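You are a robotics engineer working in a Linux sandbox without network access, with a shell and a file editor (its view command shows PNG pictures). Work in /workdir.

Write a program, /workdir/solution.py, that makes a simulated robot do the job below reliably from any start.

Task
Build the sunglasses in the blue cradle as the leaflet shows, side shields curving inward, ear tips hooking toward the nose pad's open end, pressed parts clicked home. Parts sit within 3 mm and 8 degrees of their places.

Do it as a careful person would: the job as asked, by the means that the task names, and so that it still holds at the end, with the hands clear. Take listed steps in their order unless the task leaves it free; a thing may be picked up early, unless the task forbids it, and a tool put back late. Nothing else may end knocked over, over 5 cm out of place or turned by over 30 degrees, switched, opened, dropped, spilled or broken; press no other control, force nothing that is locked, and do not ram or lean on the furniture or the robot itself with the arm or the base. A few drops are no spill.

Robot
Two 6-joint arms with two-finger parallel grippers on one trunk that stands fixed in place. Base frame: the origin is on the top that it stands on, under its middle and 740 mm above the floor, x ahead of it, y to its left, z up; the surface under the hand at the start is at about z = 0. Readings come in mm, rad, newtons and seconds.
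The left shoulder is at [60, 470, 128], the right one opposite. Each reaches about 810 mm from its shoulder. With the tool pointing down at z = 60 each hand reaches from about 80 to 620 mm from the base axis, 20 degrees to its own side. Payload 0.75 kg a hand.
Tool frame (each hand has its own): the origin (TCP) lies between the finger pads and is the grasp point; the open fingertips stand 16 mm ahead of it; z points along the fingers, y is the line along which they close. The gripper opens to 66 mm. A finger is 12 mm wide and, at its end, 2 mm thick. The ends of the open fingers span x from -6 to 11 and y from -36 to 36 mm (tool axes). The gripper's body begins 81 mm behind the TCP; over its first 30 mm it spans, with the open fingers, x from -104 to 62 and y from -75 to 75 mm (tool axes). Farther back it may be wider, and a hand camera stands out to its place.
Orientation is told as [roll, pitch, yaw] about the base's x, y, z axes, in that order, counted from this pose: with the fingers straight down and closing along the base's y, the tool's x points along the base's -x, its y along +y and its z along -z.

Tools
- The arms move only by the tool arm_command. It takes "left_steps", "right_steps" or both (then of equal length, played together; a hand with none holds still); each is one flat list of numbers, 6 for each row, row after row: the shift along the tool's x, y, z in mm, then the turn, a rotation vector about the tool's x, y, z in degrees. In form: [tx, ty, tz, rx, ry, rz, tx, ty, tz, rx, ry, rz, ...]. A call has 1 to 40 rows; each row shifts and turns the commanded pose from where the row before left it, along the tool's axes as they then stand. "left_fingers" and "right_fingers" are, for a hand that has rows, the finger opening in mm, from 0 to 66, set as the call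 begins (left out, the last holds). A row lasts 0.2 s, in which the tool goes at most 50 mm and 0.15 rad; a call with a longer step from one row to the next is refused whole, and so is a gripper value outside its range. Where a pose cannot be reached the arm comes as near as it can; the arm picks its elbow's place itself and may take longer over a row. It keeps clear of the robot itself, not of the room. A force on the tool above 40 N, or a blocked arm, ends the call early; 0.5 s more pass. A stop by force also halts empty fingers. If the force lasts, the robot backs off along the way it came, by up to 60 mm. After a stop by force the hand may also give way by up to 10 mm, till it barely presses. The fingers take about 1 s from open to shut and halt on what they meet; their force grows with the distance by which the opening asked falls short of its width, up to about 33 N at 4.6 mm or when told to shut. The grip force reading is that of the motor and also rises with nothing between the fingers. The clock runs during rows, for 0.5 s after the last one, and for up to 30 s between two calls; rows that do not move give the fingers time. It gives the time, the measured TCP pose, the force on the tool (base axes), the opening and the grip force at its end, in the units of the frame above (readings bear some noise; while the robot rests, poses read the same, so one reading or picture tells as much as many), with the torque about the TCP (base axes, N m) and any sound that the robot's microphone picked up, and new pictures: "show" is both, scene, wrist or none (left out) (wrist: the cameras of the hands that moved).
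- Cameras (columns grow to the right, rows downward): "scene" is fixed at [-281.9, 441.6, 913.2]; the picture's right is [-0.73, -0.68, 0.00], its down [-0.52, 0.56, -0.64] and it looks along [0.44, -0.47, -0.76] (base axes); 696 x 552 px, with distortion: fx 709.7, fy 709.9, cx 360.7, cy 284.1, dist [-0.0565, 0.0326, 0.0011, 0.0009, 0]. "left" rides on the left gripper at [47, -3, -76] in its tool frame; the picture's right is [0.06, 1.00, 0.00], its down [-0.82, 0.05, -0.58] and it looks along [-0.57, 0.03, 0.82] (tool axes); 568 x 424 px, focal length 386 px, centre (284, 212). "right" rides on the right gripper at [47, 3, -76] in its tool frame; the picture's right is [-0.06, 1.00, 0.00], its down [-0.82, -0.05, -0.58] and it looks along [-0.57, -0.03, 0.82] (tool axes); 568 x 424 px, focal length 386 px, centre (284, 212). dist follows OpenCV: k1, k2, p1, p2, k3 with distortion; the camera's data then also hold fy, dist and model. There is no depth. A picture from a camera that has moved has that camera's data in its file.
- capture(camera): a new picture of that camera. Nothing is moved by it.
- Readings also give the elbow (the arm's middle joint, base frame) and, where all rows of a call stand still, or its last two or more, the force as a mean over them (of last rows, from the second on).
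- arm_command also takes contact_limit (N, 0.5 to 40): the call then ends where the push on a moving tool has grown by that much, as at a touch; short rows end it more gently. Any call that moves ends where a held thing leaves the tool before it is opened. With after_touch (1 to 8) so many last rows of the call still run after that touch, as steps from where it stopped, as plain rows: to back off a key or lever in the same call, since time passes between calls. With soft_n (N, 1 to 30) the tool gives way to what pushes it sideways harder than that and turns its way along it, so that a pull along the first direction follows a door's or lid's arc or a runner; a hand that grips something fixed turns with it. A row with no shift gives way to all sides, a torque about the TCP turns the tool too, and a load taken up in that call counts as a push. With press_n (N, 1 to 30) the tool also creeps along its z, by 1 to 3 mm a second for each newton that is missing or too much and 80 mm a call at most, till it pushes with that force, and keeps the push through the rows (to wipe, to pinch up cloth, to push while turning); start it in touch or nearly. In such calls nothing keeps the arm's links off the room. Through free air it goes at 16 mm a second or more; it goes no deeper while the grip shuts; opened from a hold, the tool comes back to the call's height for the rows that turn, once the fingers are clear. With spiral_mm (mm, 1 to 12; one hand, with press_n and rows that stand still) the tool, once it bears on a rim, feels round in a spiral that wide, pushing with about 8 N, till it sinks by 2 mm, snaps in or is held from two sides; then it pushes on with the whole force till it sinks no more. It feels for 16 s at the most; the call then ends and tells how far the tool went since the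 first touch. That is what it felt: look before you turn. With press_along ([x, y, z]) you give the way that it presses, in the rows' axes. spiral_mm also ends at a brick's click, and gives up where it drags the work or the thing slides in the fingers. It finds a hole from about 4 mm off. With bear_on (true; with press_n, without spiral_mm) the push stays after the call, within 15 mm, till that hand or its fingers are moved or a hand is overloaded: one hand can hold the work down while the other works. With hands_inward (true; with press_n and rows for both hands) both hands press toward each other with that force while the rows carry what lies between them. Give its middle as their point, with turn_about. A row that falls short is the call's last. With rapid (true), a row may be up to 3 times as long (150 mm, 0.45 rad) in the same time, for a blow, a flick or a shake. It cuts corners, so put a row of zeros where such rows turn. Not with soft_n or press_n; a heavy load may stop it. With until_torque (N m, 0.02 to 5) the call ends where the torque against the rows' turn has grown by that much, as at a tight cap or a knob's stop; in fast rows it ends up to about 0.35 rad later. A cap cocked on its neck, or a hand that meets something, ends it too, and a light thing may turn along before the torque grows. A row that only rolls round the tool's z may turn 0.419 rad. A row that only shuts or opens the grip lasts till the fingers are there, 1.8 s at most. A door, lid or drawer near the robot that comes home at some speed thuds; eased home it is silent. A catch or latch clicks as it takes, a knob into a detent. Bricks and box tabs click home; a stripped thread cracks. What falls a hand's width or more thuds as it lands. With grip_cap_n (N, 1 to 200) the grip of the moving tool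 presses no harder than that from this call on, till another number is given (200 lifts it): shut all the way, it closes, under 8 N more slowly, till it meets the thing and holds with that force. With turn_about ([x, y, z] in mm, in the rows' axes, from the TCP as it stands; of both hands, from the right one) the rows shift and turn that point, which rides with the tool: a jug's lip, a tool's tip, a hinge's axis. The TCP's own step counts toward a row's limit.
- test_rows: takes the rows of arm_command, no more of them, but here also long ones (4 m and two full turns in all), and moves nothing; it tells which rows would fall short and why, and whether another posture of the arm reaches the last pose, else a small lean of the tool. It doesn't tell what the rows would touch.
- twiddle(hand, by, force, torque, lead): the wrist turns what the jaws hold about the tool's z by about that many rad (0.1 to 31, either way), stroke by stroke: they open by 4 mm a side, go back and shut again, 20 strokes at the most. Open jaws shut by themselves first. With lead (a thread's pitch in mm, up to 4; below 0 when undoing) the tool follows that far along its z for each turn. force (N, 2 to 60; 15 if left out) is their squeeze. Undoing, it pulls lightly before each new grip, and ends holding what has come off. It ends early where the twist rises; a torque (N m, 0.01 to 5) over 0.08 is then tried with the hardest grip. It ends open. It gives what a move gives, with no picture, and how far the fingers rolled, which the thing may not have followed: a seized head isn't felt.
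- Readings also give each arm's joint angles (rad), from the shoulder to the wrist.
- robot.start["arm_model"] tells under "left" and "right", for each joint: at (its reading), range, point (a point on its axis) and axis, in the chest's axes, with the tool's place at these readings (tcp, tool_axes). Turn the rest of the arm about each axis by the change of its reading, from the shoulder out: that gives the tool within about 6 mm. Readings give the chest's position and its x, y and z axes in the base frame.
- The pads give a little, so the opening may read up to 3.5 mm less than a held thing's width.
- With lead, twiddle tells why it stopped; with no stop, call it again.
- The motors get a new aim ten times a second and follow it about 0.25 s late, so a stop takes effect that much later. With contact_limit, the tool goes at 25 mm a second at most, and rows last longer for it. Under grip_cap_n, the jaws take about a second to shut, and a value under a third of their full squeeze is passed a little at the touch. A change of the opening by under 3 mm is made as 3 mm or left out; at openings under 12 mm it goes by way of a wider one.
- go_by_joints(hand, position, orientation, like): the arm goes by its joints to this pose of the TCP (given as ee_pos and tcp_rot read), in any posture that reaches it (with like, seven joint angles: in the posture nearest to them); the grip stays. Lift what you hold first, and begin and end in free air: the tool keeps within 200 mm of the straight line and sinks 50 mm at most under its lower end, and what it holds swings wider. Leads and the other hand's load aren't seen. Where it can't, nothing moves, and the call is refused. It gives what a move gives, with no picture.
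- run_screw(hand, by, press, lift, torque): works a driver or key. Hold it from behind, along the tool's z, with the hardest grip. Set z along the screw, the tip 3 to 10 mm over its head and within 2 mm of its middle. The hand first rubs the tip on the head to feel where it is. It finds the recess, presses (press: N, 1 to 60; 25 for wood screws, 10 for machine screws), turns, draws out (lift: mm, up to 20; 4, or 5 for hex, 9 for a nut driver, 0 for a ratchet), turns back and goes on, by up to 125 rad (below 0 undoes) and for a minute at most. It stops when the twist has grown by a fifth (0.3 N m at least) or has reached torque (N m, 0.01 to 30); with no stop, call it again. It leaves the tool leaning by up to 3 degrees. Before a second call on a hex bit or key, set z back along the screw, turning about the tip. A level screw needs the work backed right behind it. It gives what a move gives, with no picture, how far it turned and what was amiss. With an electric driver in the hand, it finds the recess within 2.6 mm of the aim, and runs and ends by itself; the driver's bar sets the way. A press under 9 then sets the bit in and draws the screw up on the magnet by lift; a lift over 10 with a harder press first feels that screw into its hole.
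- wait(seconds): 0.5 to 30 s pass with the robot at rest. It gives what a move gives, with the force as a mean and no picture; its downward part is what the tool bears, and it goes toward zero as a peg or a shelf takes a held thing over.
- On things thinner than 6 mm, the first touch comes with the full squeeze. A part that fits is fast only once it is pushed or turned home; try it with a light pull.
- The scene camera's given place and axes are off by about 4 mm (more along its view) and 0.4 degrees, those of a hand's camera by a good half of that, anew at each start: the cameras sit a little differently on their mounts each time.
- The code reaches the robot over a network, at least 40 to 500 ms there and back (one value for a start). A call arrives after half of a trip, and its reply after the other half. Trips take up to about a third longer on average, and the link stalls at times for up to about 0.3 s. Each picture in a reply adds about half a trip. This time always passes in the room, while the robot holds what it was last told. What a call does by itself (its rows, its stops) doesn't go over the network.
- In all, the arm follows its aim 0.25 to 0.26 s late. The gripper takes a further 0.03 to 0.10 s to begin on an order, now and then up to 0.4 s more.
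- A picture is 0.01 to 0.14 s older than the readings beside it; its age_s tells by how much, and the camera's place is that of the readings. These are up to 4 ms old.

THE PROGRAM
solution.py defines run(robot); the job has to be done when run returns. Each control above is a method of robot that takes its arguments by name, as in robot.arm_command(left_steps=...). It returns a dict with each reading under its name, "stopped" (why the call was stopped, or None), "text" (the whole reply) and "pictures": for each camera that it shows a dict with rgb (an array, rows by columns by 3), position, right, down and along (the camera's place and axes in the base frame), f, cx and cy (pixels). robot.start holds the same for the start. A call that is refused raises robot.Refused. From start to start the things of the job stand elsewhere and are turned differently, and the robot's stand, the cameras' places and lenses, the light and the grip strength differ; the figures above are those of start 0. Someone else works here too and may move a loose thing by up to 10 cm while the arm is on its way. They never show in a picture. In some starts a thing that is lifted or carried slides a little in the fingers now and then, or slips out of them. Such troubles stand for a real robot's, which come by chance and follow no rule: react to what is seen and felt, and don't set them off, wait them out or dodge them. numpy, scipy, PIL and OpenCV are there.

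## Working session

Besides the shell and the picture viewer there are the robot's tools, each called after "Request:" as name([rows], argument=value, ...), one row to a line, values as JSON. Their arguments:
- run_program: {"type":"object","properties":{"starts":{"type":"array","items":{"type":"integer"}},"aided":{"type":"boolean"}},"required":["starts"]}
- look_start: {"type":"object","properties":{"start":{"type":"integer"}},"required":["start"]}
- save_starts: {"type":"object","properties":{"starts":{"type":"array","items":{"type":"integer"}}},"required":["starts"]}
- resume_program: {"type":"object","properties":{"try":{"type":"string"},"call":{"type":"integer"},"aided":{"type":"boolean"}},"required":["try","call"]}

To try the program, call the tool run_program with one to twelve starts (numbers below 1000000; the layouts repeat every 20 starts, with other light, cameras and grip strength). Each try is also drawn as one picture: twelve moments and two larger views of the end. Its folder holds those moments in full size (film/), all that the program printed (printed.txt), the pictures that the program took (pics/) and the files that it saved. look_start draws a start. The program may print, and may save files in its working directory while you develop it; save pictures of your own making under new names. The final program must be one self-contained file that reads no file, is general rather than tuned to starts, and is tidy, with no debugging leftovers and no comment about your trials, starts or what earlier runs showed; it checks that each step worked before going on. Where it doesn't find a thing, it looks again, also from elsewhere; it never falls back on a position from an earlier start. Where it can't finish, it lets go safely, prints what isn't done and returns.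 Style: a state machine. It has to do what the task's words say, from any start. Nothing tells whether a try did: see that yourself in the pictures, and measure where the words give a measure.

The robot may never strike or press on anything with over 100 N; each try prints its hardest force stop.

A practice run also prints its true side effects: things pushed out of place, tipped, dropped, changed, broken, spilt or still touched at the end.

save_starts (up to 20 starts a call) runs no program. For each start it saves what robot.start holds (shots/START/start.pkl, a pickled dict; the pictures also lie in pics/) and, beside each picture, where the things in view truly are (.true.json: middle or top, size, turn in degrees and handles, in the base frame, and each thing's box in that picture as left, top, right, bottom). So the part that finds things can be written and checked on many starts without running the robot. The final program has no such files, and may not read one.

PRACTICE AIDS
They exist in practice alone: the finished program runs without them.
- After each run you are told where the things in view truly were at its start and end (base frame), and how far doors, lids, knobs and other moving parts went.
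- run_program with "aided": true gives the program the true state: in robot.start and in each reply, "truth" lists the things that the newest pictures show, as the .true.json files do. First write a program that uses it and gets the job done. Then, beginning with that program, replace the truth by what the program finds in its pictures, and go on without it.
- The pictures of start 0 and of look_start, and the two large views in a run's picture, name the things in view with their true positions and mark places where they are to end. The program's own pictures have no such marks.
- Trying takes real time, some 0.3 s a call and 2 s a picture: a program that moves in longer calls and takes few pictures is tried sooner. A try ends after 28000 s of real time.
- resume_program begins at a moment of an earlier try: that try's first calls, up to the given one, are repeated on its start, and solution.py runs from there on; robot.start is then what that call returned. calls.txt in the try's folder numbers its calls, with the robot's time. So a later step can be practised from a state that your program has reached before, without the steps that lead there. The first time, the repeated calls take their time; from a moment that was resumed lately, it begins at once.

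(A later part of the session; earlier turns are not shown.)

View /tmp/m0.png

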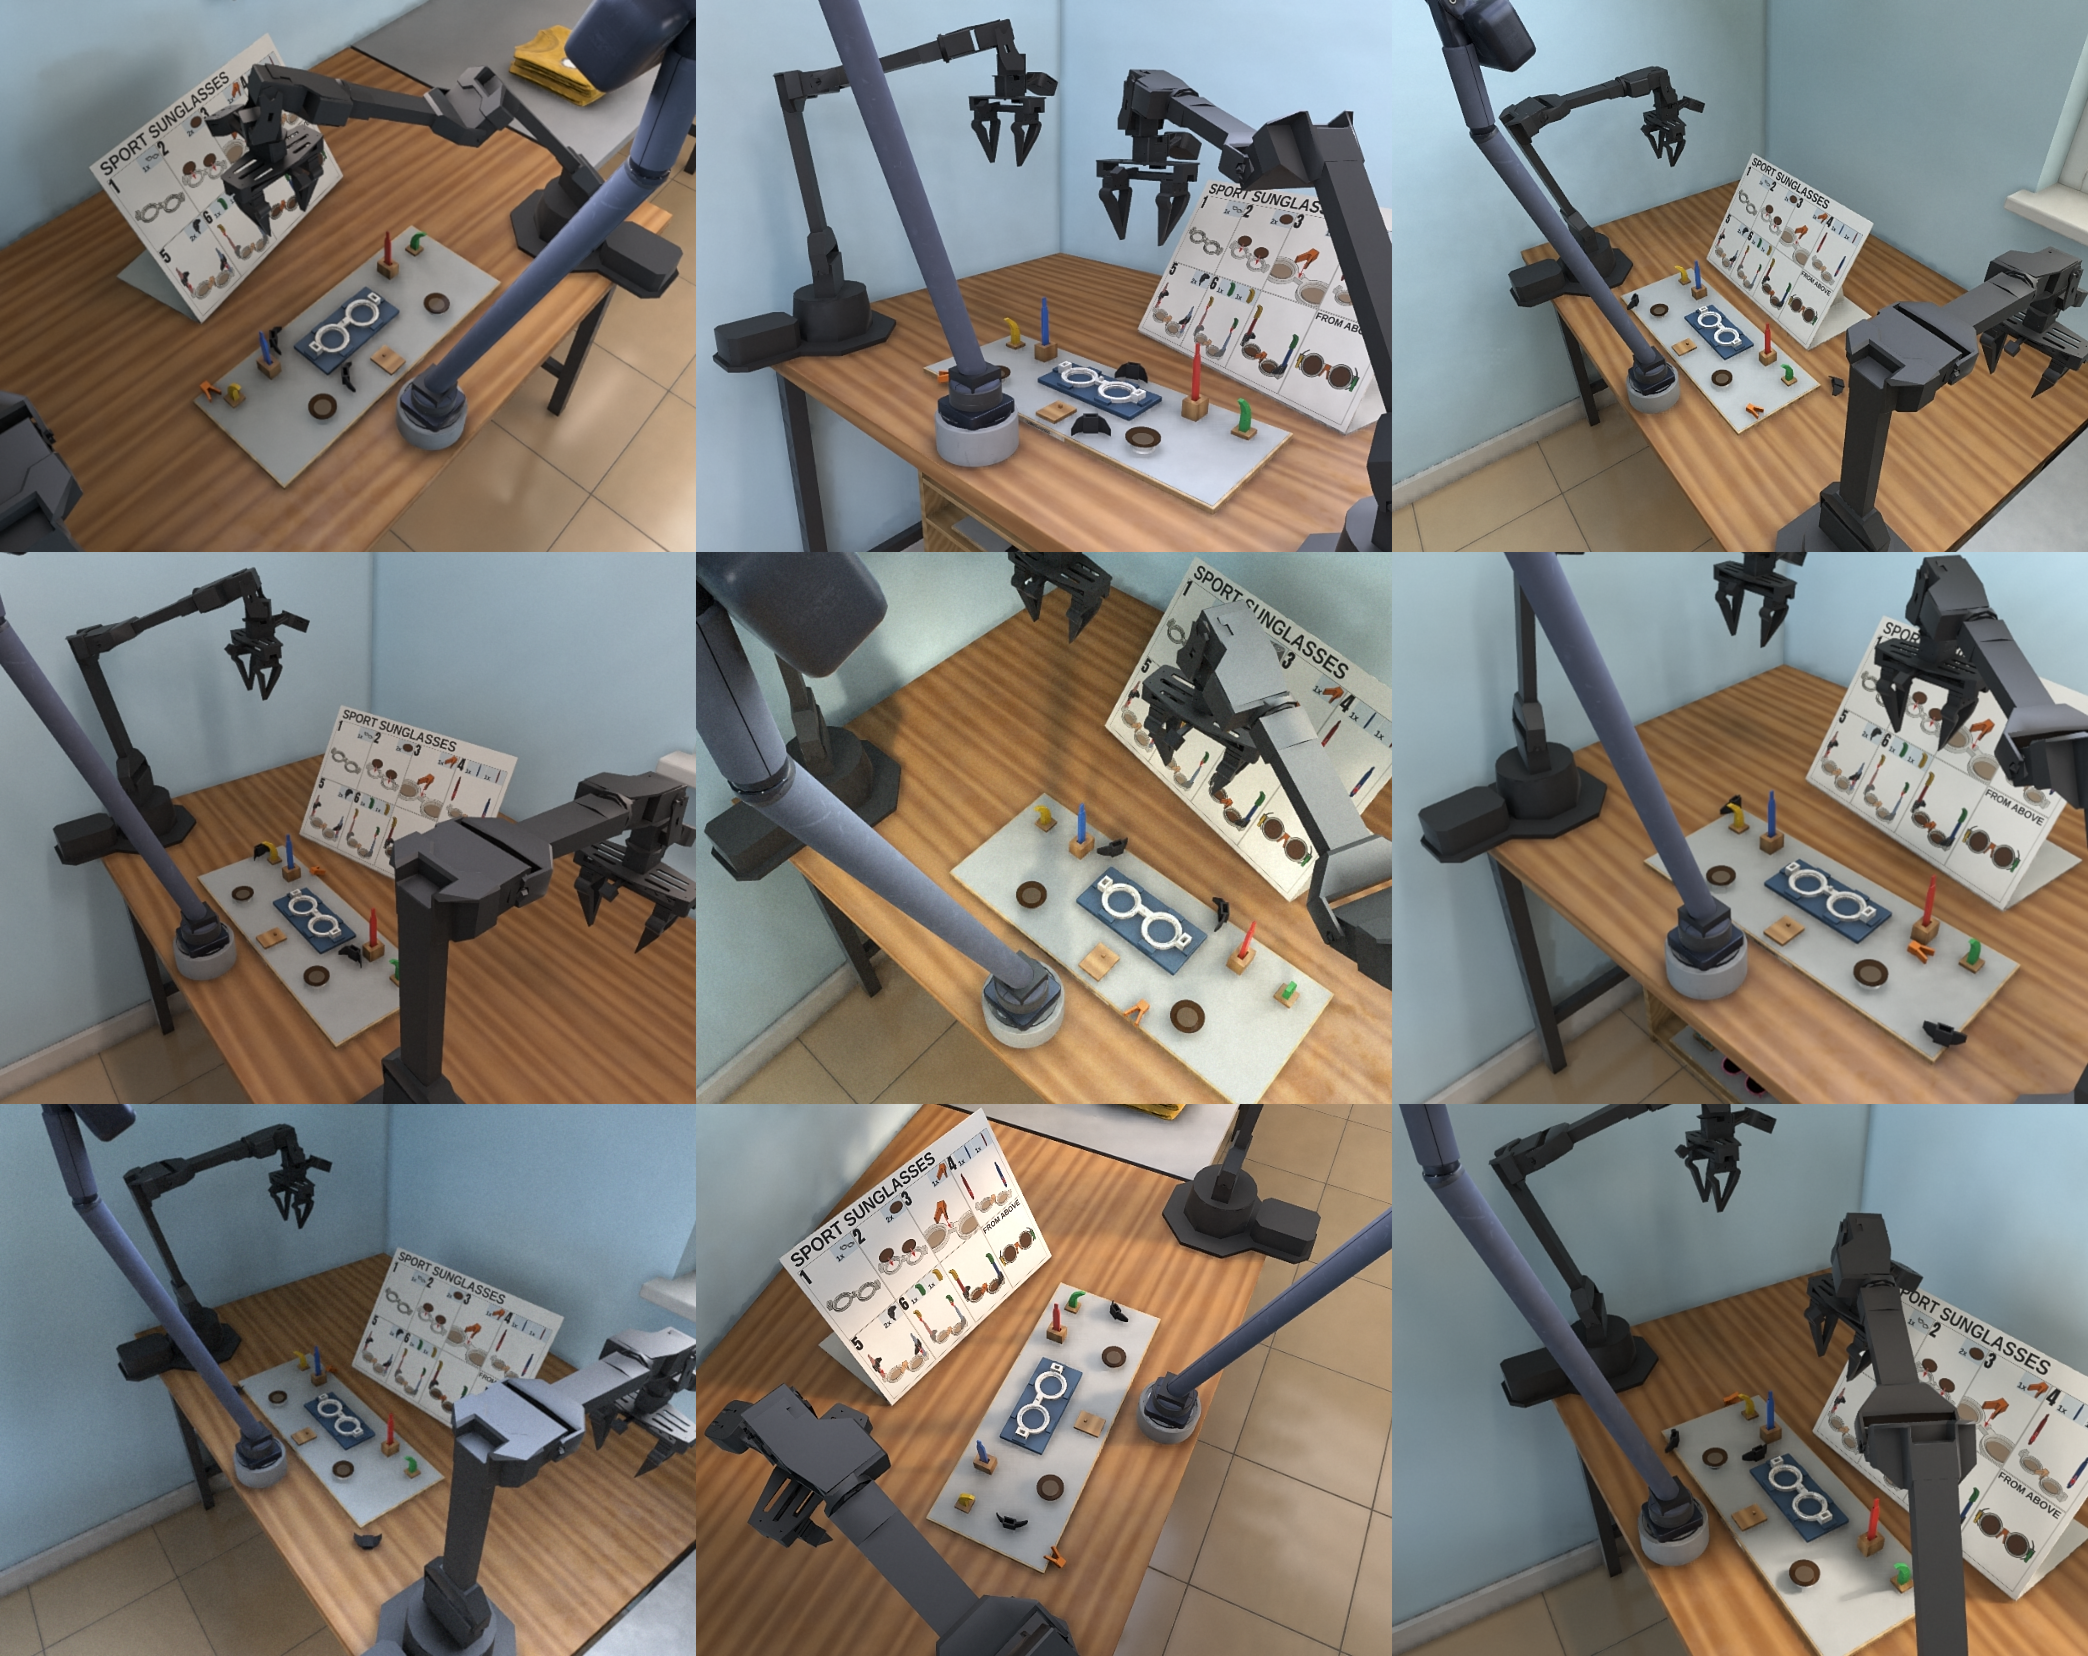

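View /tmp/m1.png

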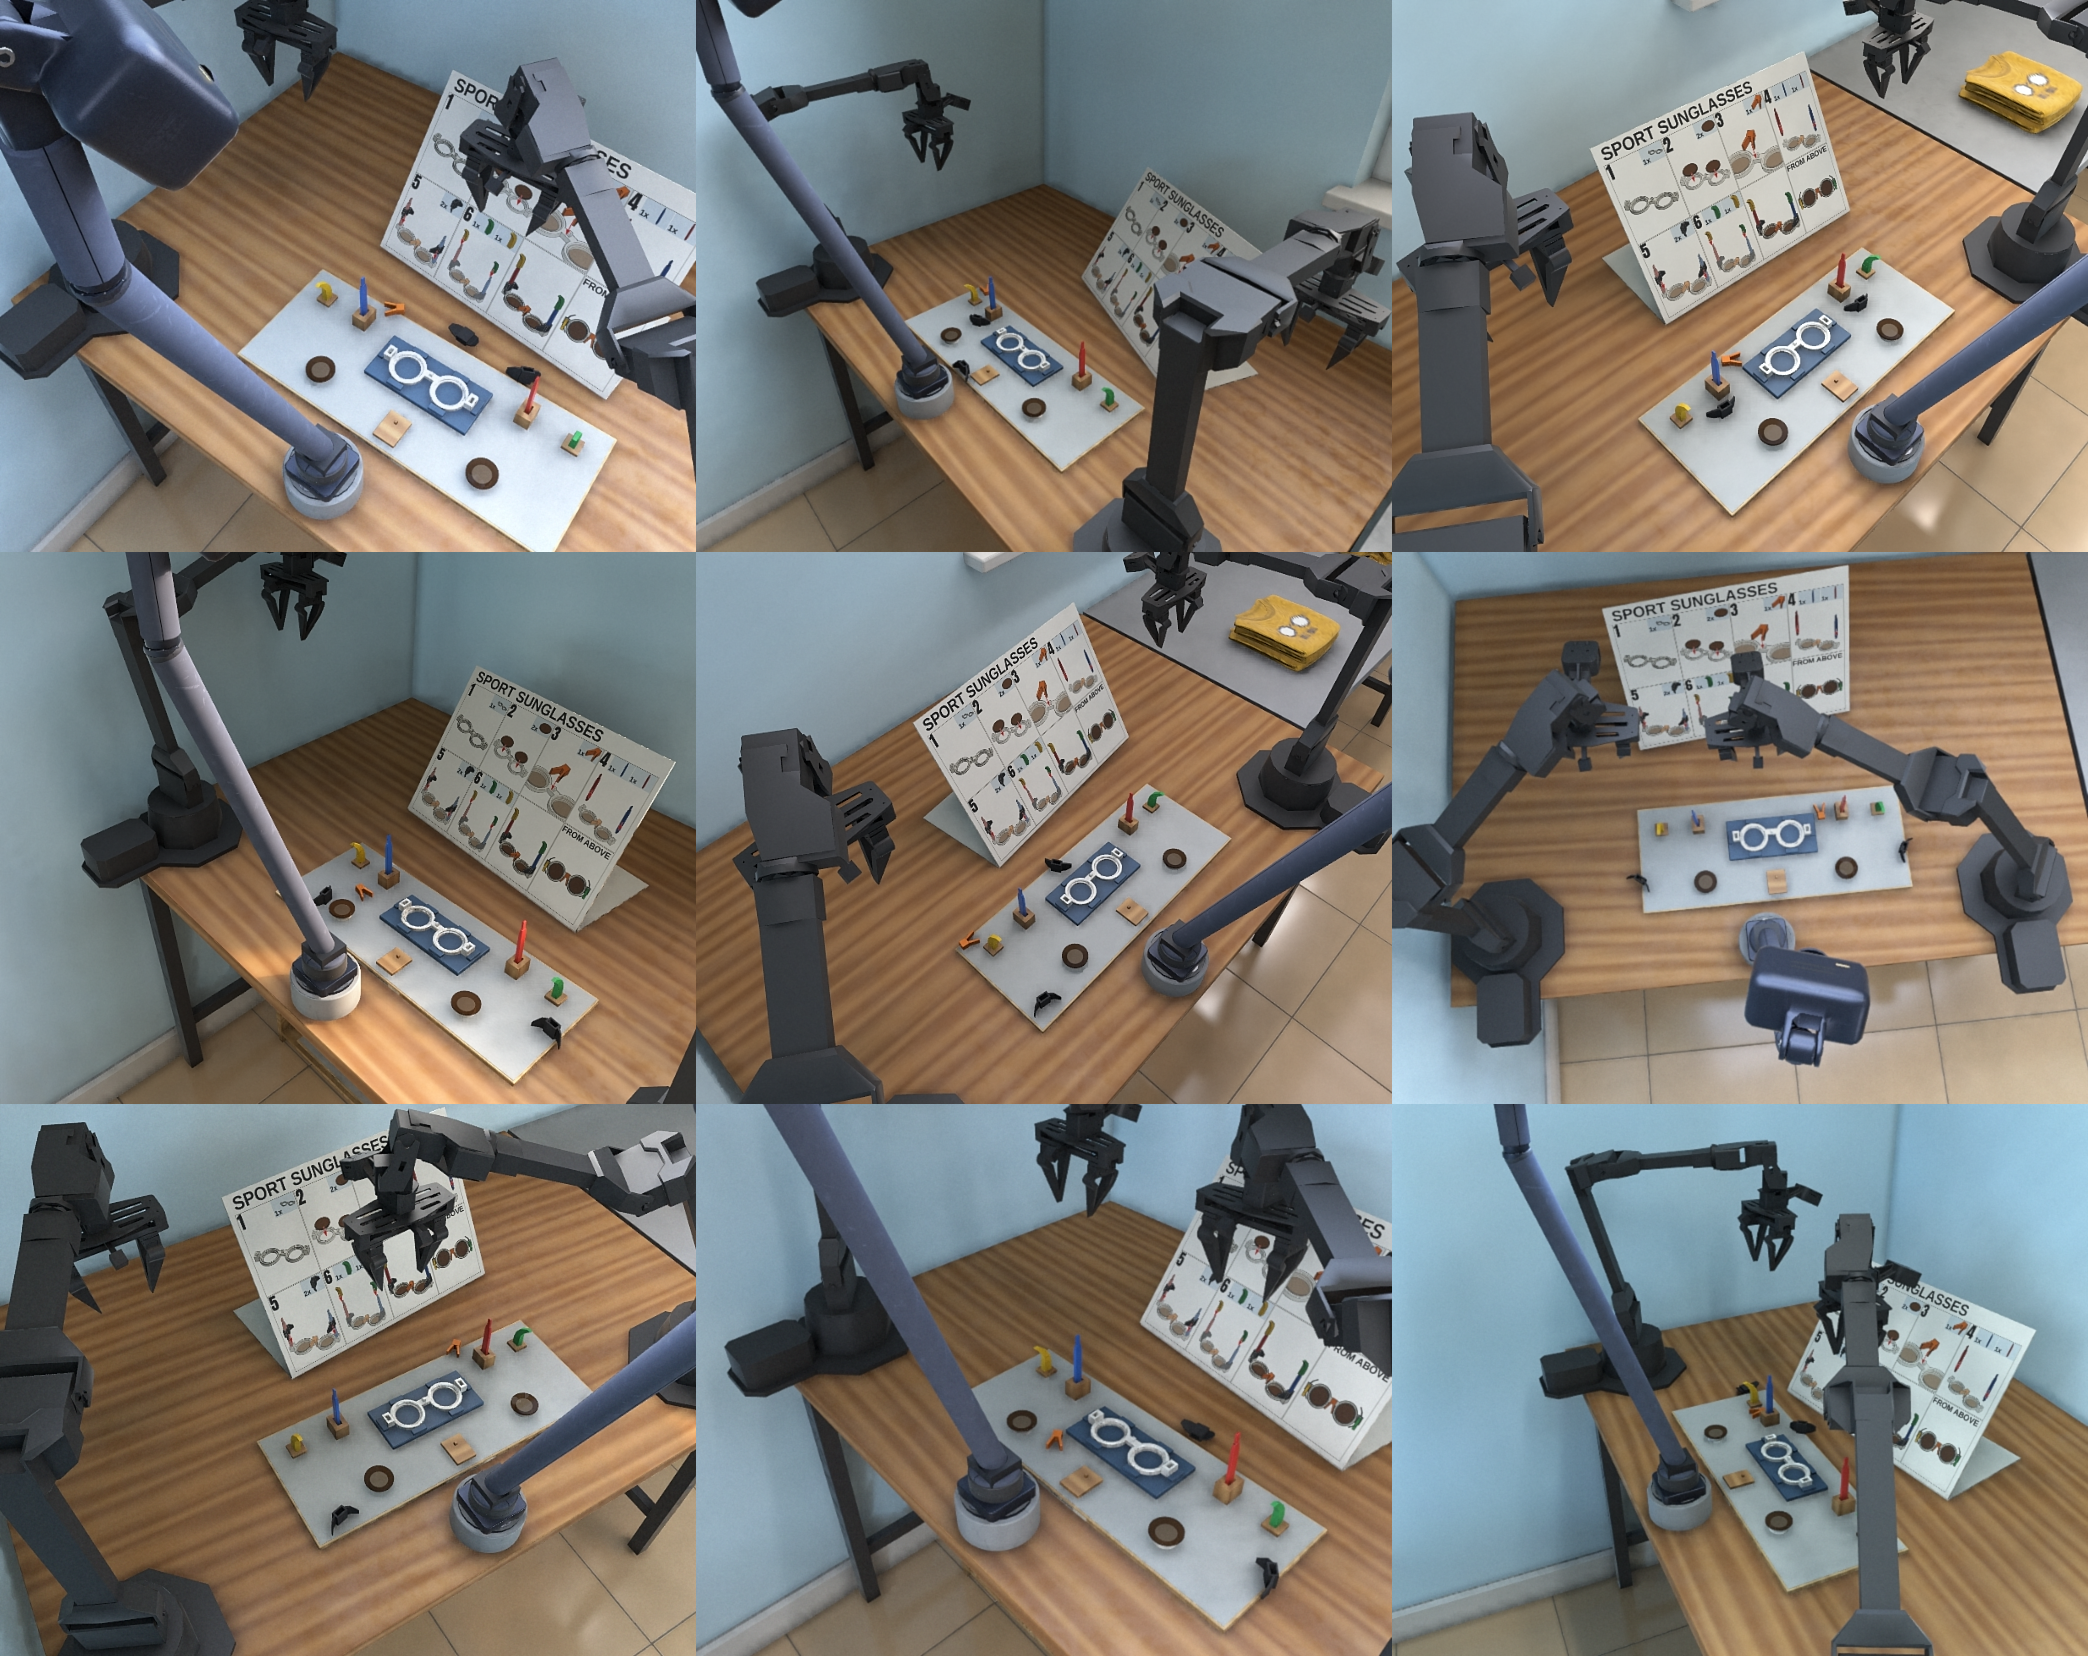

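Request:
look_start(start=7)

```text
time_s: 0.0
left_ee_pos: [286.1, 394.4, 263.9]
left_tcp_rot: [0.005, 0.009, 0.0]
left_force: [0.2, -0.6, 0.3]
left_wrist_torque: [-0.02, 0.03, -0.01]
left_finger_gap: 66.0
left_grasp_force: 0.1
left_joint angles: [0.325, -0.386, 0.0, 1.838, -0.002, 1.7, 0.323]
left_elbow: [5.0, 487.9, 428.1]
right_ee_pos: [395.5, -469.3, 203.3]
right_tcp_rot: [0.002, 0.014, -0.002]
right_force: [-0.2, -0.2, -1.1]
right_wrist_torque: [0.02, -0.01, 0.03]
right_finger_gap: 66.0
right_grasp_force: 0.0
right_joint angles: [0.002, -0.066, 0.0, 1.731, 0.002, 1.491, 0.002]
right_elbow: [99.9, -470.2, 431.2]
chest position: [-0.2, 0.1, 128.2]
chest axes: [[1.0, 0.0, 0.0], [0.0, 1.0, 0.0], [0.0, 0.0, 1.0]]
pictures: runs/002_start7/pics/000_scene.png, runs/002_start7/pics/000_right.png, runs/002_start7/pics/000_left.png
```

View /workdir/runs/002_start7/pics/000_scene.png

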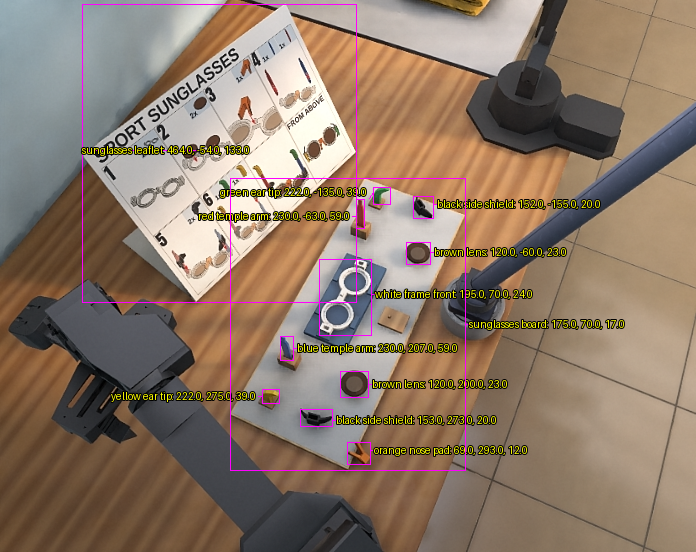

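```bash
mkdir -p /workdir/dev && cd /workdir && cat > dev/lib0.py <<'EOF'
import numpy as np, pickle, time
from scipy.spatial.transform import Rotation as Rot
R0=np.diag([-1.,1,-1])
def rpy2R(r): return Rot.from_euler('xyz',r).as_matrix()@R0
def R2rpy(R): return Rot.from_matrix(R@R0.T).as_euler('xyz')
def deg(r,p,y): return rpy2R(np.radians([r,p,y]))
class Bot:
    def __init__(s,robot):
        s.r=robot; s.last=robot.start; s.log=[]
        s.cmd={h:s.meas(h) for h in('left','right')}
    def meas(s,h):
        return np.array(s.last[h+'_ee_pos'],float),rpy2R(s.last[h+'_tcp_rot'])
    def rows(s,h,p,R,step=40,rot=0.13):
        p0,Ra=s.cmd[h]; p=np.array(p,float)
        rv=Rot.from_matrix(Ra.T@R).as_rotvec()
        n=int(max(1,np.ceil(np.linalg.norm(p-p0)/step),np.ceil(np.linalg.norm(rv)/rot)))
        out=[];Rc=Ra
        for i in range(n):
            out+=list(Rc.T@(p-p0)/n)+list(np.degrees(rv/n)); Rc=Rc@Rot.from_rotvec(rv/n).as_matrix()
        return [float(v) for v in out]
    def go(s,h,p,R,step=40,rot=0.13,hold=1,fingers=None,tag='',**kw):
        rows=s.rows(h,p,R,step,rot)+[0.]*6*hold
        while rows:
            a={h+'_steps':rows[:240]}; rows=rows[240:]
            if fingers is not None: a[h+'_fingers']=fingers
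            a.update(kw)
            s.last=s.r.arm_command(**a)
        s.cmd[h]=(np.array(p,float),R)
        pm,Rm=s.meas(h)
        print(tag,h,'cmd',np.round(p,1),'err',np.round(pm-p,1),'rot err',np.round(np.degrees(Rot.from_matrix(Rm@R.T).as_rotvec()),2),'F',s.last[h+'_force'],'gap',s.last[h+'_finger_gap'],'stop',s.last['stopped'],'t',s.last['time_s'])
        s.log.append((tag,h,s.cmd[h],s.last))
        return s.last
    def save(s):
        pickle.dump(s.log,open('log.pkl','wb'))
CAM=np.array([47,0,-76.]); ALONG=np.array([-0.57,0,0.82])
def look(target,dist,yaw,pitch):
    """tool pose with the camera axis through target; pitch is the tool's pitch"""
    R=deg(0,pitch,yaw)
    return np.array(target)-R@(CAM+ALONG*dist),R
EOF
cat dev/lib0.py > solution.py; cat >> solution.py <<'EOF'
def run(robot):
    b=Bot(robot)
    print([m for m in dir(robot) if not m.startswith('_')])
    h='right'
    r=b.go(h,[289,0,240],deg(0,0,0),show='wrist'); print(r['text']); print(r.keys())
    # leaflet
    c=np.array([514,-69,133.]); yaw=11
    Rz=Rot.from_euler('z',yaw,degrees=True).as_matrix()
    for (u,v) in [(-150,40),(-50,40),(50,40),(150,40),(150,-70),(50,-70),(-50,-70),(-150,-70)]:
        t=c+Rz@np.array([v*0.45-35,u,v*0.9])
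        p,R=look(t,190,yaw,-15)
        b.go(h,p,R,show='wrist',tag='leaf')
    p,R=look([195,-30,24],260,0,25); b.go(h,p,R,show='both',tag='frame')
    p,R=look([195,-30,24],170,0,25); b.go(h,p,R,show='wrist',tag='frame')
    p,R=look([195,-30,24],150,0,0); b.go(h,p,R,show='wrist',tag='frame')
    b.save()
EOF
```

```text
(no output)
```

Request:
run_program(starts=[0], aided=true)

```text
start 0: the program ran to its end; ended at 22 s after 12 calls; force stops 0; side effects: none; picture: runs/003_start0/film.png
truly, at the start (base frame, mm): black side shield middle [132.0, 35.0, 20.0], turned 50.0 degrees; black side shield middle [261.0, 64.0, 20.0], turned 47.0 degrees; brown lens middle [120.0, 100.0, 23.0], turned -90.0 degrees; red temple arm middle [230.0, -163.0, 59.0], turned -90.0 degrees; yellow ear tip middle [222.0, 175.0, 39.0], turned -90.0 degrees; brown lens middle [120.0, -160.0, 23.0], turned -90.0 degrees; blue temple arm middle [230.0, 107.0, 59.0], turned -90.0 degrees; green ear tip middle [222.0, -235.0, 39.0], turned -90.0 degrees; orange nose pad middle [265.0, 193.0, 14.0], turned -91.0 degrees; white frame front middle [195.0, -30.0, 24.0], turned -90.0 degrees; sunglasses board middle [175.0, -30.0, 17.0], turned -90.0 degrees; sunglasses leaflet middle [514.0, -69.0, 133.0], turned -79.0 degrees
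truly, at the end (base frame, mm): black side shield middle [132.0, 35.0, 20.0], turned 50.0 degrees; black side shield middle [261.0, 64.0, 20.0], turned 47.0 degrees; brown lens middle [120.0, 100.0, 23.0], turned -90.0 degrees; red temple arm middle [230.0, -163.0, 59.0], turned -90.0 degrees; yellow ear tip middle [222.0, 175.0, 39.0], turned -90.0 degrees; brown lens middle [120.0, -160.0, 23.0], turned -90.0 degrees; blue temple arm middle [230.0, 107.0, 59.0], turned -90.0 degrees; green ear tip middle [222.0, -235.0, 39.0], turned -90.0 degrees; orange nose pad middle [265.0, 193.0, 14.0], turned -91.0 degrees; white frame front middle [195.0, -30.0, 24.0], turned -90.0 degrees; sunglasses board middle [175.0, -30.0, 17.0], turned -90.0 degrees; sunglasses leaflet middle [514.0, -69.0, 133.0], turned -79.0 degrees
.31, 0.0]
left_finger_gap: 65.9
left_grasp_force: 0.0
left_joint angles: [0.115, -0.155, 0.0, 1.593, -0.002, 1.719, 0.113]
left_elbow: [71.9, 469.1, 433.8]
right_ee_pos: [287.3, -3.2, 240.6]
right_tcp_rot: [0.002, 0.0, 0.004]
right_force: [-2.2, -5.3, 1.3]
right_wrist_torque: [0.35, -0.12, 0.05]
right_finger_gap: 65.9
right_grasp_force: 0.1
right_joint angles: [1.117, 0.813, 0.0, 0.237, 0.002, 2.091, 1.114]
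right_elbow: [173.1, -237.2, 290.8]
right joints allow a turn about the tool's z of: [0.0, 0.0]
chest position: [-0.0, 0.0, 128.0]
chest axes: [[1.0, 0.0, 0.0], [0.0, 1.0, 0.0], [0.0, 0.0, 1.0]]
dict_keys(['stopped', 'text', 'time_s', 'left_ee_pos', 'left_tcp_rot', 'left_force', 'left_wrist_torque', 'left_finger_gap', 'left_grasp_force', 'left_joint angles', 'left_elbow', 'right_ee_pos', 'right_tcp_rot', 'right_force', 'right_wrist_torque', 'right_finger_gap', 'right_grasp_force', 'right_joint angles', 'right_elbow', "right joints allow a turn about the tool's z of", 'chest position', 'chest axes', 'truth', 'pictures'])
leaf right cmd [ 447.5 -234.7  230.2] err [ 2.7 -5.4 -4.7] rot err [ 0.05  1.22 -0.33] F [10.7, 6.0, 4.1] gap 65.9 stop None t 3.8
leaf right cmd [ 428.5 -136.6  230.2] err [-0.2 -3.   1.1] rot err [0.61 0.34 0.06] F [-9.8, -9.4, -6.4] gap 65.9 stop None t 5.5
leaf right cmd [409.4 -38.4 230.2] err [-1.  -1.4  5.1] rot err [0.45 0.31 0.25] F [-12.0, -17.2, -9.0] gap 65.9 stop None t 7.2
leaf right cmd [390.3  59.8 230.2] err [ 14.7 -81.6   7.2] rot err [ 0.98 -0.12 -0.03] F [-3.5, -4.9, -0.6] gap 65.9 stop None t 8.3
leaf right cmd [341.7  50.3 131.2] err [ 17.2 -83.2 -10.2] rot err [-0.85  0.87 -0.06] F [10.2, 17.0, 1.0] gap 65.9 stop None t 10.3
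leaf right cmd [360.8 -47.8 131.2] err [ 14.5 -82.9  -5.2] rot err [-0.44  0.84 -0.24] F [9.3, 11.2, -0.2] gap 65.9 stop None t 11.9
leaf right cmd [ 379.9 -146.   131.2] err [ 16.9 -84.1  -4.6] rot err [-0.01  0.92 -0.24] F [9.3, 7.5, -0.4] gap 65.9 stop None t 13.6
leaf right cmd [ 398.9 -244.2  131.2] err [ 14.2 -82.3  -4.2] rot err [ 0.35  1.11 -0.03] F [10.5, 4.5, 0.5] gap 65.9 stop None t 15.3
frame right cmd [161.3 -30.  191.1] err [ 15.7 -85.1   0.3] rot err [ 0.57 -0.48 -0.15] F [-5.0, -10.2, -4.1] gap 65.9 stop None t 18.2
frame right cmd [176.6 -30.  102.5] err [ 13.6 -81.7   4.2] rot err [ 0.84 -0.59  0.13] F [0.3, 1.5, 5.2] gap 65.9 stop None t 20.0
frame right cmd [156.5 -30.   71. ] err [ 15.7 -81.   -4.1] rot err [-0.    0.17  0.11] F [3.6, 12.5, -1.0] gap 65.9 stop None t 21.9
```

```bash
cd /workdir/runs/003_start0; ls . pics film; cat calls.txt; head -30 printed.txt; python3 -c "
import pickle
L=pickle.load(open('log.pkl','rb'))
print(L[4][3]['text'])
print(L[4][3]['truth'])
"
cat > /workdir/dev/mont.py <<'EOF'
import sys
from PIL import Image, ImageDraw
# usage: mont.py out cols scale rot180 files...
out,cols,sc,rot=sys.argv[1],int(sys.argv[2]),float(sys.argv[3]),int(sys.argv[4])
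ims=[]
for f in sys.argv[5:]:
    im=Image.open(f).convert('RGB')
    if rot: im=im.rotate(180)
    im=im.resize((int(im.width*sc),int(im.height*sc)),Image.BICUBIC)
    ImageDraw.Draw(im).text((4,4),f.split('/')[-1],fill=(255,255,0))
    ims.append(im)
w=max(i.width for i in ims);h=max(i.height for i in ims)
rows=(len(ims)+cols-1)//cols
W=Image.new('RGB',(w*cols,h*rows))
for k,i in enumerate(ims): W.paste(i,(w*(k%cols),h*(k//cols)))
W.save(out)
EOF
python3 /workdir/dev/mont.py /tmp/a.png 3 1.15 1 pics/*right.png
```

```text
.:
calls.txt
film
film.png
log.pkl
pics
printed.txt
solution.py

film:
00_0s.png
01_0s.png
02_5s.png
03_5s.png
04_5s.png
05_12s.png
06_12s.png
07_18s.png
08_18s.png
09_18s.png
10_22s.png
11_22s.png

pics:
000_left.json
000_left.png
000_right.json
000_right.png
000_scene.json
000_scene.png
001_right.json
001_right.png
002_right.json
002_right.png
003_right.json
003_right.png
005_right.json
005_right.png
006_right.json
006_right.png
007_right.json
007_right.png
008_right.json
008_right.png
010_right.json
010_right.png
011_right.json
011_right.png
012_right.json
012_right.png
012_scene.json
012_scene.png
013_right.json
013_right.png
014_right.json
014_right.png
1 1.1 s arm_command
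2 3.8 s arm_command
3 5.5 s arm_command
4 7.2 s arm_command
5 8.3 s arm_command
6 10.3 s arm_command
7 11.9 s arm_command
8 13.6 s arm_command
9 15.3 s arm_command
10 18.2 s arm_command
11 20.0 s arm_command
12 21.9 s arm_command
['Refused', 'start']
 right cmd [289   0 240] err [-1.7 -3.2  0.6] rot err [0.11 0.   0.23] F [-2.2, -5.3, 1.3] gap 65.9 stop None t 1.1
time_s: 1.1
left_ee_pos: [365.0, 435.2, 273.2]
left_tcp_rot: [0.004, 0.014, -0.002]
left_force: [-1.3, 0.0, -2.9]
left_wrist_torque: [-0.14, -0.31, 0.0]
left_finger_gap: 65.9
left_grasp_force: 0.0
left_joint angles: [0.115, -0.155, 0.0, 1.593, -0.002, 1.719, 0.113]
left_elbow: [71.9, 469.1, 433.8]
right_ee_pos: [287.3, -3.2, 240.6]
right_tcp_rot: [0.002, 0.0, 0.004]
right_force: [-2.2, -5.3, 1.3]
right_wrist_torque: [0.35, -0.12, 0.05]
right_finger_gap: 65.9
right_grasp_force: 0.1
right_joint angles: [1.117, 0.813, 0.0, 0.237, 0.002, 2.091, 1.114]
right_elbow: [173.1, -237.2, 290.8]
right joints allow a turn about the tool's z of: [0.0, 0.0]
chest position: [-0.0, 0.0, 128.0]
chest axes: [[1.0, 0.0, 0.0], [0.0, 1.0, 0.0], [0.0, 0.0, 1.0]]
dict_keys(['stopped', 'text', 'time_s', 'left_ee_pos', 'left_tcp_rot', 'left_force', 'left_wrist_torque', 'left_finger_gap', 'left_grasp_force', 'left_joint angles', 'left_elbow', 'right_ee_pos', 'right_tcp_rot', 'right_force', 'right_wrist_torque', 'right_finger_gap', 'right_grasp_force', 'right_joint angles', 'right_elbow', "right joints allow a turn about the tool's z of", 'chest position', 'chest axes', 'truth', 'pictures'])
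leaf right cmd [ 447.5 -234.7  230.2] err [ 2.7 -5.4 -4.7] rot err [ 0.05  1.22 -0.33] F [10.7, 6.0, 4.1] gap 65.9 stop None t 3.8
leaf right cmd [ 428.5 -136.6  230.2] err [-0.2 -3.   1.1] rot err [0.61 0.34 0.06] F [-9.8, -9.4, -6.4] gap 65.9 stop None t 5.5
leaf right cmd [409.4 -38.4 230.2] err [-1.  -1.4  5.1] rot err [0.45 0.31 0.25] F [-12.0, -17.2, -9.0] gap 65.9 stop None t 7.2
leaf right cmd [390.3  59.8 230.2] err [ 14.7 -81.6   7.2] rot err [ 0.98 -0.12 -0.03] F [-3.5, -4.9, -0.6] gap 65.9 stop None t 8.3
leaf right cmd [341.7  50.3 131.2] err [ 17.2 -83.2 -10.2] rot err [-0.85  0.87 -0.06] F [10.2, 17.0, 1.0] gap 65.9 stop None t 10.3
leaf right cmd [360.8 -47.8 131.2] err [ 14.5 -82.9  -5.2] rot err [-0.44  0.84 -0.24] F [9.3, 11.2, -0.2] gap 65.9 stop None t 11.9
leaf right cmd [ 379.9 -146.   131.2] err [ 16.9 -84.1  -4.6] rot err [-0.01  0.92 -0.24] F [9.3, 7.5, -0.4] gap 65.9 stop None t 13.6
time_s: 8.3
left_ee_pos: [365.0, 435.2, 273.6]
left_tcp_rot: [0.005, 0.016, -0.002]
left_force: [-0.1, -0.5, -2.2]
left_wrist_torque: [-0.1, -0.21, -0.03]
left_finger_gap: 65.9
left_grasp_force: 0.1
left_joint angles: [0.115, -0.155, 0.0, 1.593, -0.003, 1.719, 0.113]
left_elbow: [73.0, 469.0, 433.9]
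right_ee_pos: [405.0, -21.8, 237.4]
right_tcp_rot: [0.017, -0.267, 0.187]
right_force: [-3.5, -4.9, -0.6]
right_wrist_torque: [0.28, -0.08, 0.09]
right_finger_gap: 65.9
right_grasp_force: 0.0
right_joint angles: [0.976, 0.834, 0.0, 0.234, -0.183, 1.866, 0.714]
right_elbow: [206.8, -252.9, 286.1]
right hand out of reach, approached as far as the arm can: row 1 (row 1: the arm is stretched; short by 17.0 mm and 0.0 rad)
right joints allow a turn about the tool's z of: [2.269, -3.665]
chest position: [-0.0, 0.0, 128.0]
chest axes: [[1.0, 0.0, 0.0], [0.0, 1.0, 0.0], [0.0, 0.0, 1.0]]
[{'name': 'black side shield', 'centre': [132.0, 35.0, 20.0], 'size': [18.0, 49.0, 22.0], 'yaw': 50.0, 'tilt': 0, 'foot_top_z': [9.0, 31.0]}, {'name': 'black side shield', 'centre': [261.0, 64.0, 20.0], 'size': [18.0, 49.0, 22.0], 'yaw': 47.0, 'tilt': 0, 'foot_top_z': [9.0, 31.0]}, {'name': 'brown lens', 'centre': [120.0, 100.0, 23.0], 'size': [42.0, 42.0, 4.0], 'yaw': -90.0, 'tilt': 0, 'foot_top_z': [21.0, 25.0]}, {'name': 'red temple arm', 'centre': [230.0, -163.0, 59.0], 'size': [5.0, 12.0, 101.0], 'yaw': -90.0, 'tilt': 2, 'foot_top_z': [9.0, 110.0]}, {'name': 'yellow ear tip', 'centre': [222.0, 175.0, 39.0], 'size': [9.0, 30.0, 48.0], 'yaw': -90.0, 'tilt': 0, 'foot_top_z': [15.0, 63.0]}, {'name': 'brown lens', 'centre': [120.0, -160.0, 23.0], 'size': [42.0, 42.0, 4.0], 'yaw': -90.0, 'tilt': 0, 'foot_top_z': [21.0, 25.0]}, {'name': 'blue temple arm', 'centre': [230.0, 107.0, 59.0], 'size': [5.0, 12.0, 101.0], 'yaw': -90.0, 'tilt': 2, 'foot_top_z': [9.0, 110.0]}, {'name': 'green ear tip', 'centre': [222.0, -235.0, 39.0], 'size': [9.0, 30.0, 48.0], 'yaw': -90.0, 'tilt': 0, 'foot_top_z': [15.0, 63.0]}, {'name': 'orange nose pad', 'centre': [265.0, 193.0, 14.0], 'size': [22.0, 30.0, 11.0], 'yaw':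 -91.0, 'tilt': 2, 'foot_top_z': [8.0, 20.0]}, {'name': 'sunglasses leaflet', 'centre': [514.0, -69.0, 133.0], 'size': [420.0, 193.0, 265.0], 'yaw': -79.0, 'tilt': 0, 'foot_top_z': [0.0, 265.0]}, {'name': 'white frame front', 'centre': [195.0, -30.0, 24.0], 'size': [144.0, 53.0, 13.0], 'yaw': -90.0, 'tilt': 0, 'foot_top_z': [17.0, 30.0]}, {'name': 'sunglasses board', 'centre': [175.0, -30.0, 17.0], 'size': [500.0, 200.0, 33.0], 'yaw': -90.0, 'tilt': 0, 'foot_top_z': [0.0, 33.0]}]
```

View /tmp/a.png

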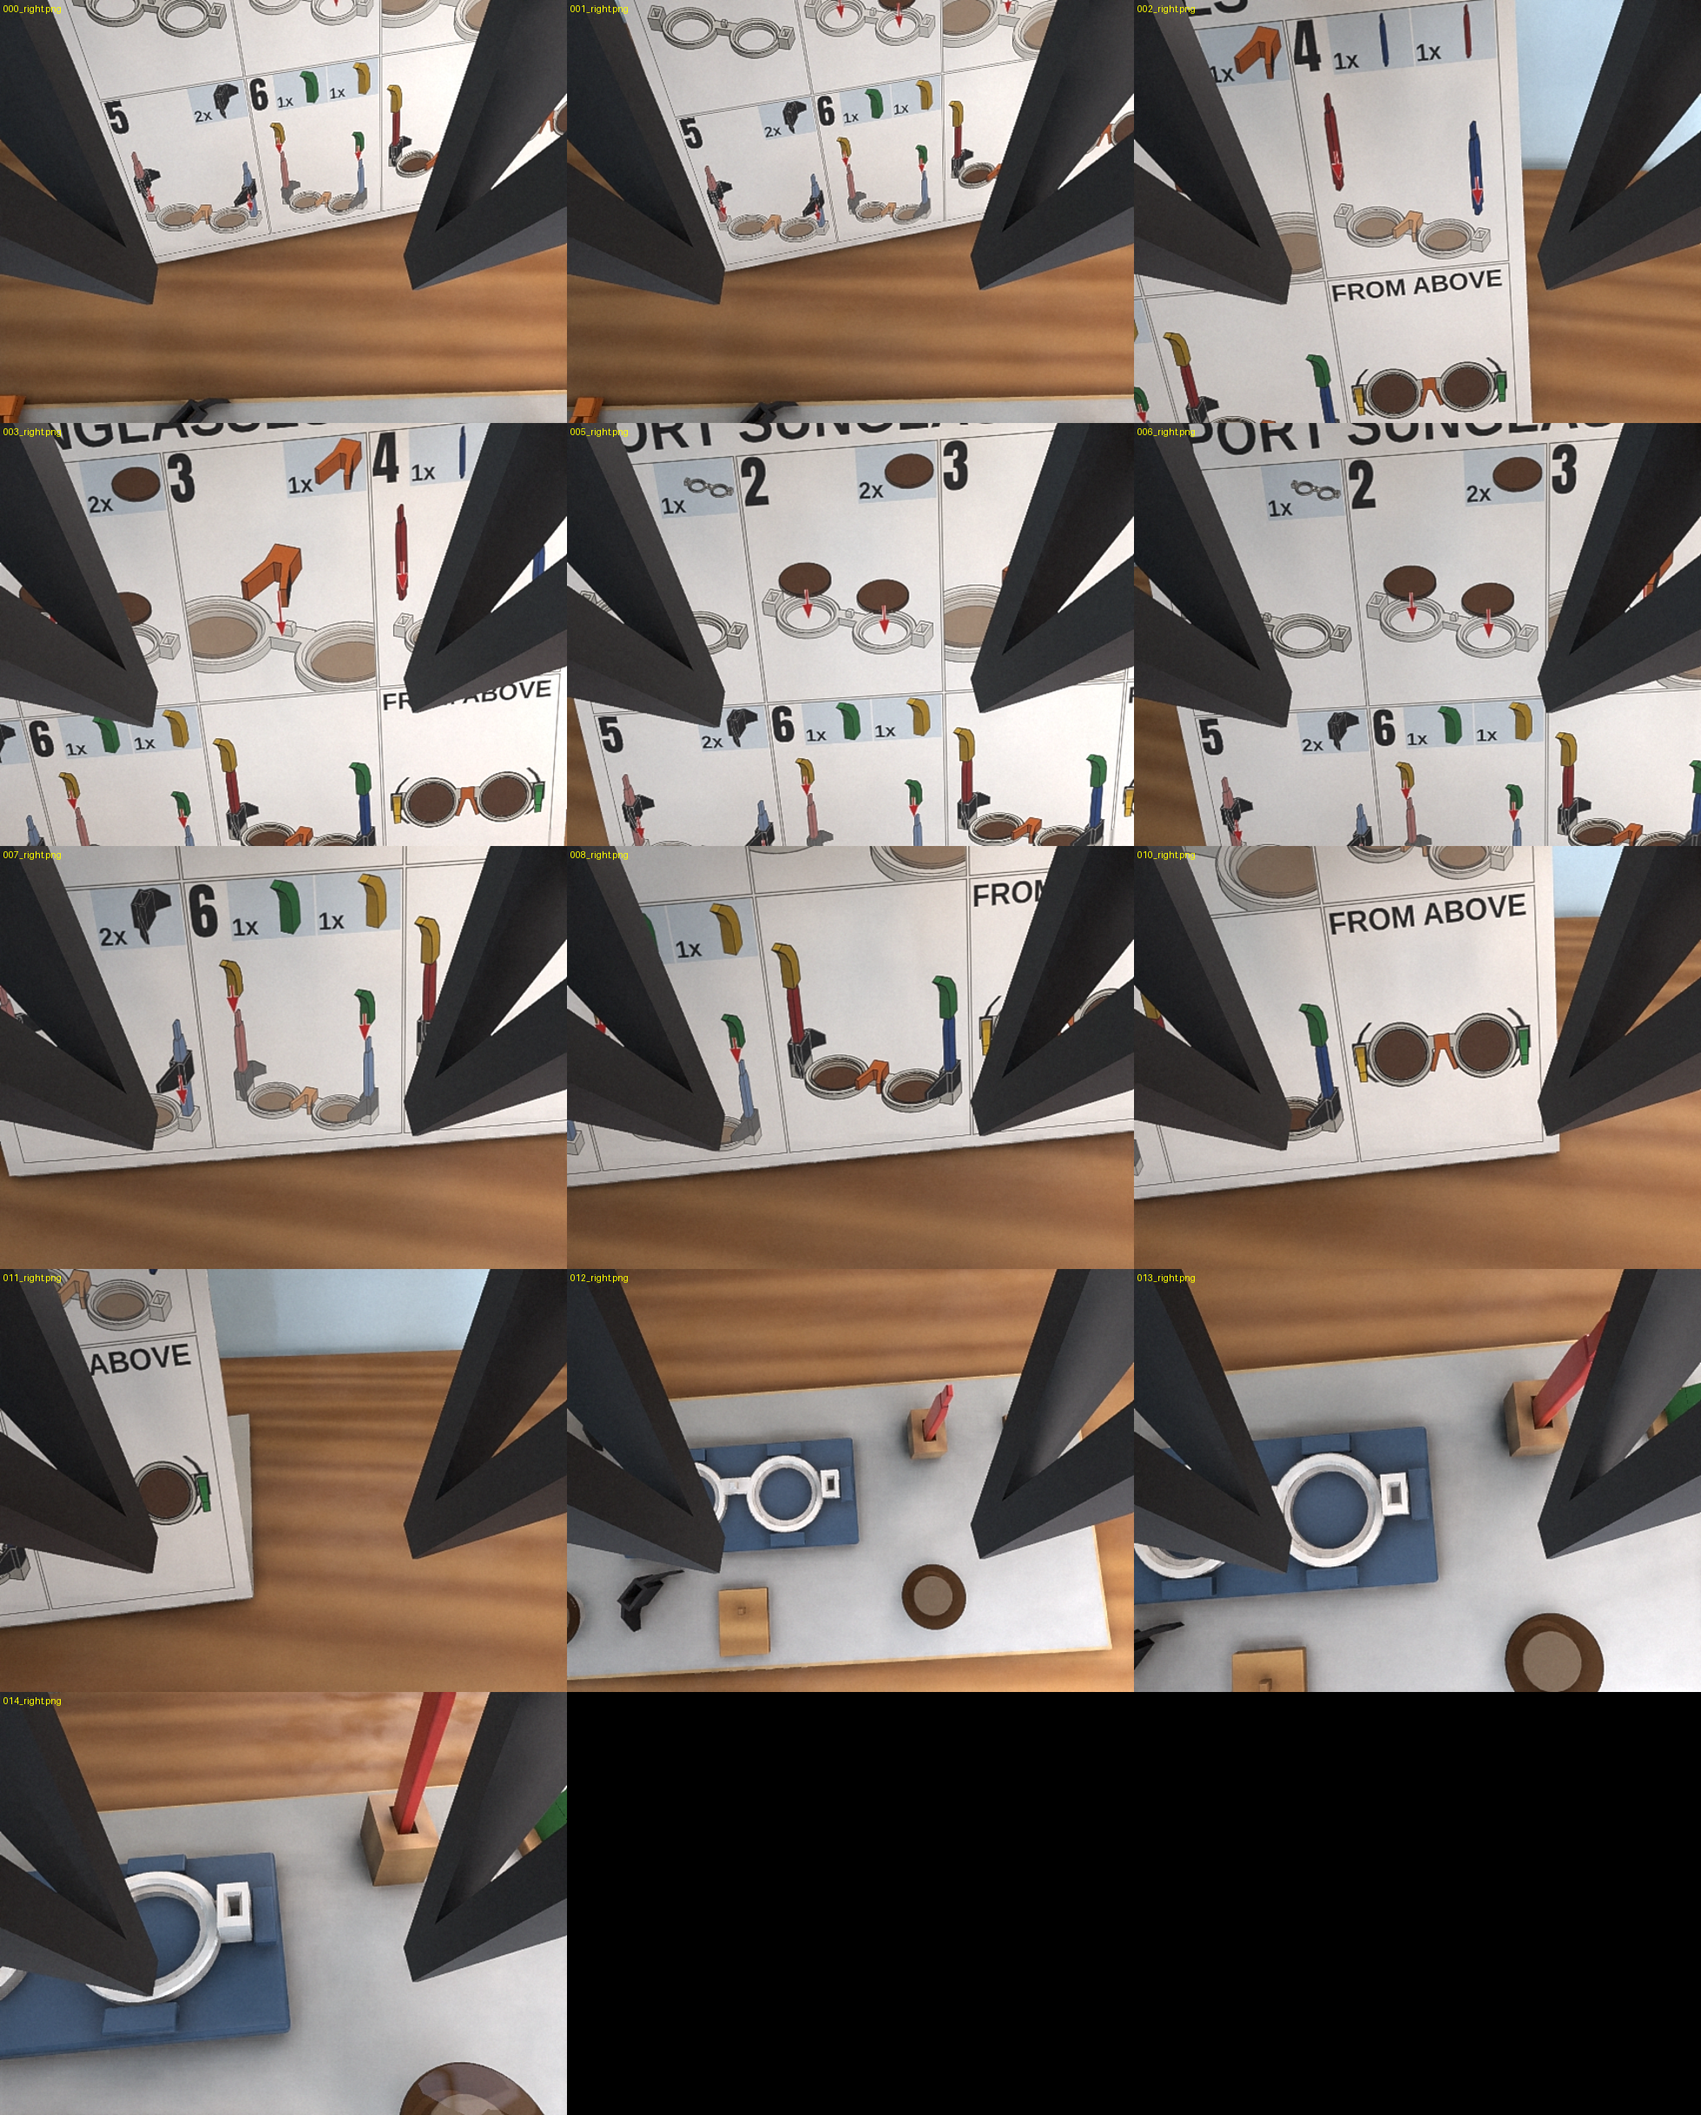

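```bash
cd /workdir/runs/003_start0; cat > /workdir/dev/crop.py <<'EOF'
import sys
from PIL import Image, ImageDraw
# usage: crop.py out cols scale rot180 file:x0,y0,x1,y1 ...
out,cols,sc,rot=sys.argv[1],int(sys.argv[2]),float(sys.argv[3]),int(sys.argv[4])
ims=[]
for a in sys.argv[5:]:
    f,b=a.split(':'); b=[int(v) for v in b.split(',')]
    im=Image.open(f).convert('RGB')
    if rot: im=im.rotate(180)
    im=im.crop(b)
    im=im.resize((int(im.width*sc),int(im.height*sc)),Image.BICUBIC)
    ImageDraw.Draw(im).text((4,4),f.split('/')[-1],fill=(255,0,255))
    ims.append(im)
w=max(i.width for i in ims);h=max(i.height for i in ims)
rows=(len(ims)+cols-1)//cols
W=Image.new('RGB',(w*cols,h*rows))
for k,i in enumerate(ims): W.paste(i,(w*(k%cols),h*(k//cols)))
W.save(out)
EOF
python3 /workdir/dev/crop.py /tmp/a.png 3 3 1 pics/010_right.png:200,110,420,290 pics/008_right.png:190,90,410,280 pics/003_right.png:170,90,390,280 pics/002_right.png:170,80,390,270 pics/005_right.png:180,90,400,280 pics/007_right.png:90,20,310,230
```

```text
(no output)
```

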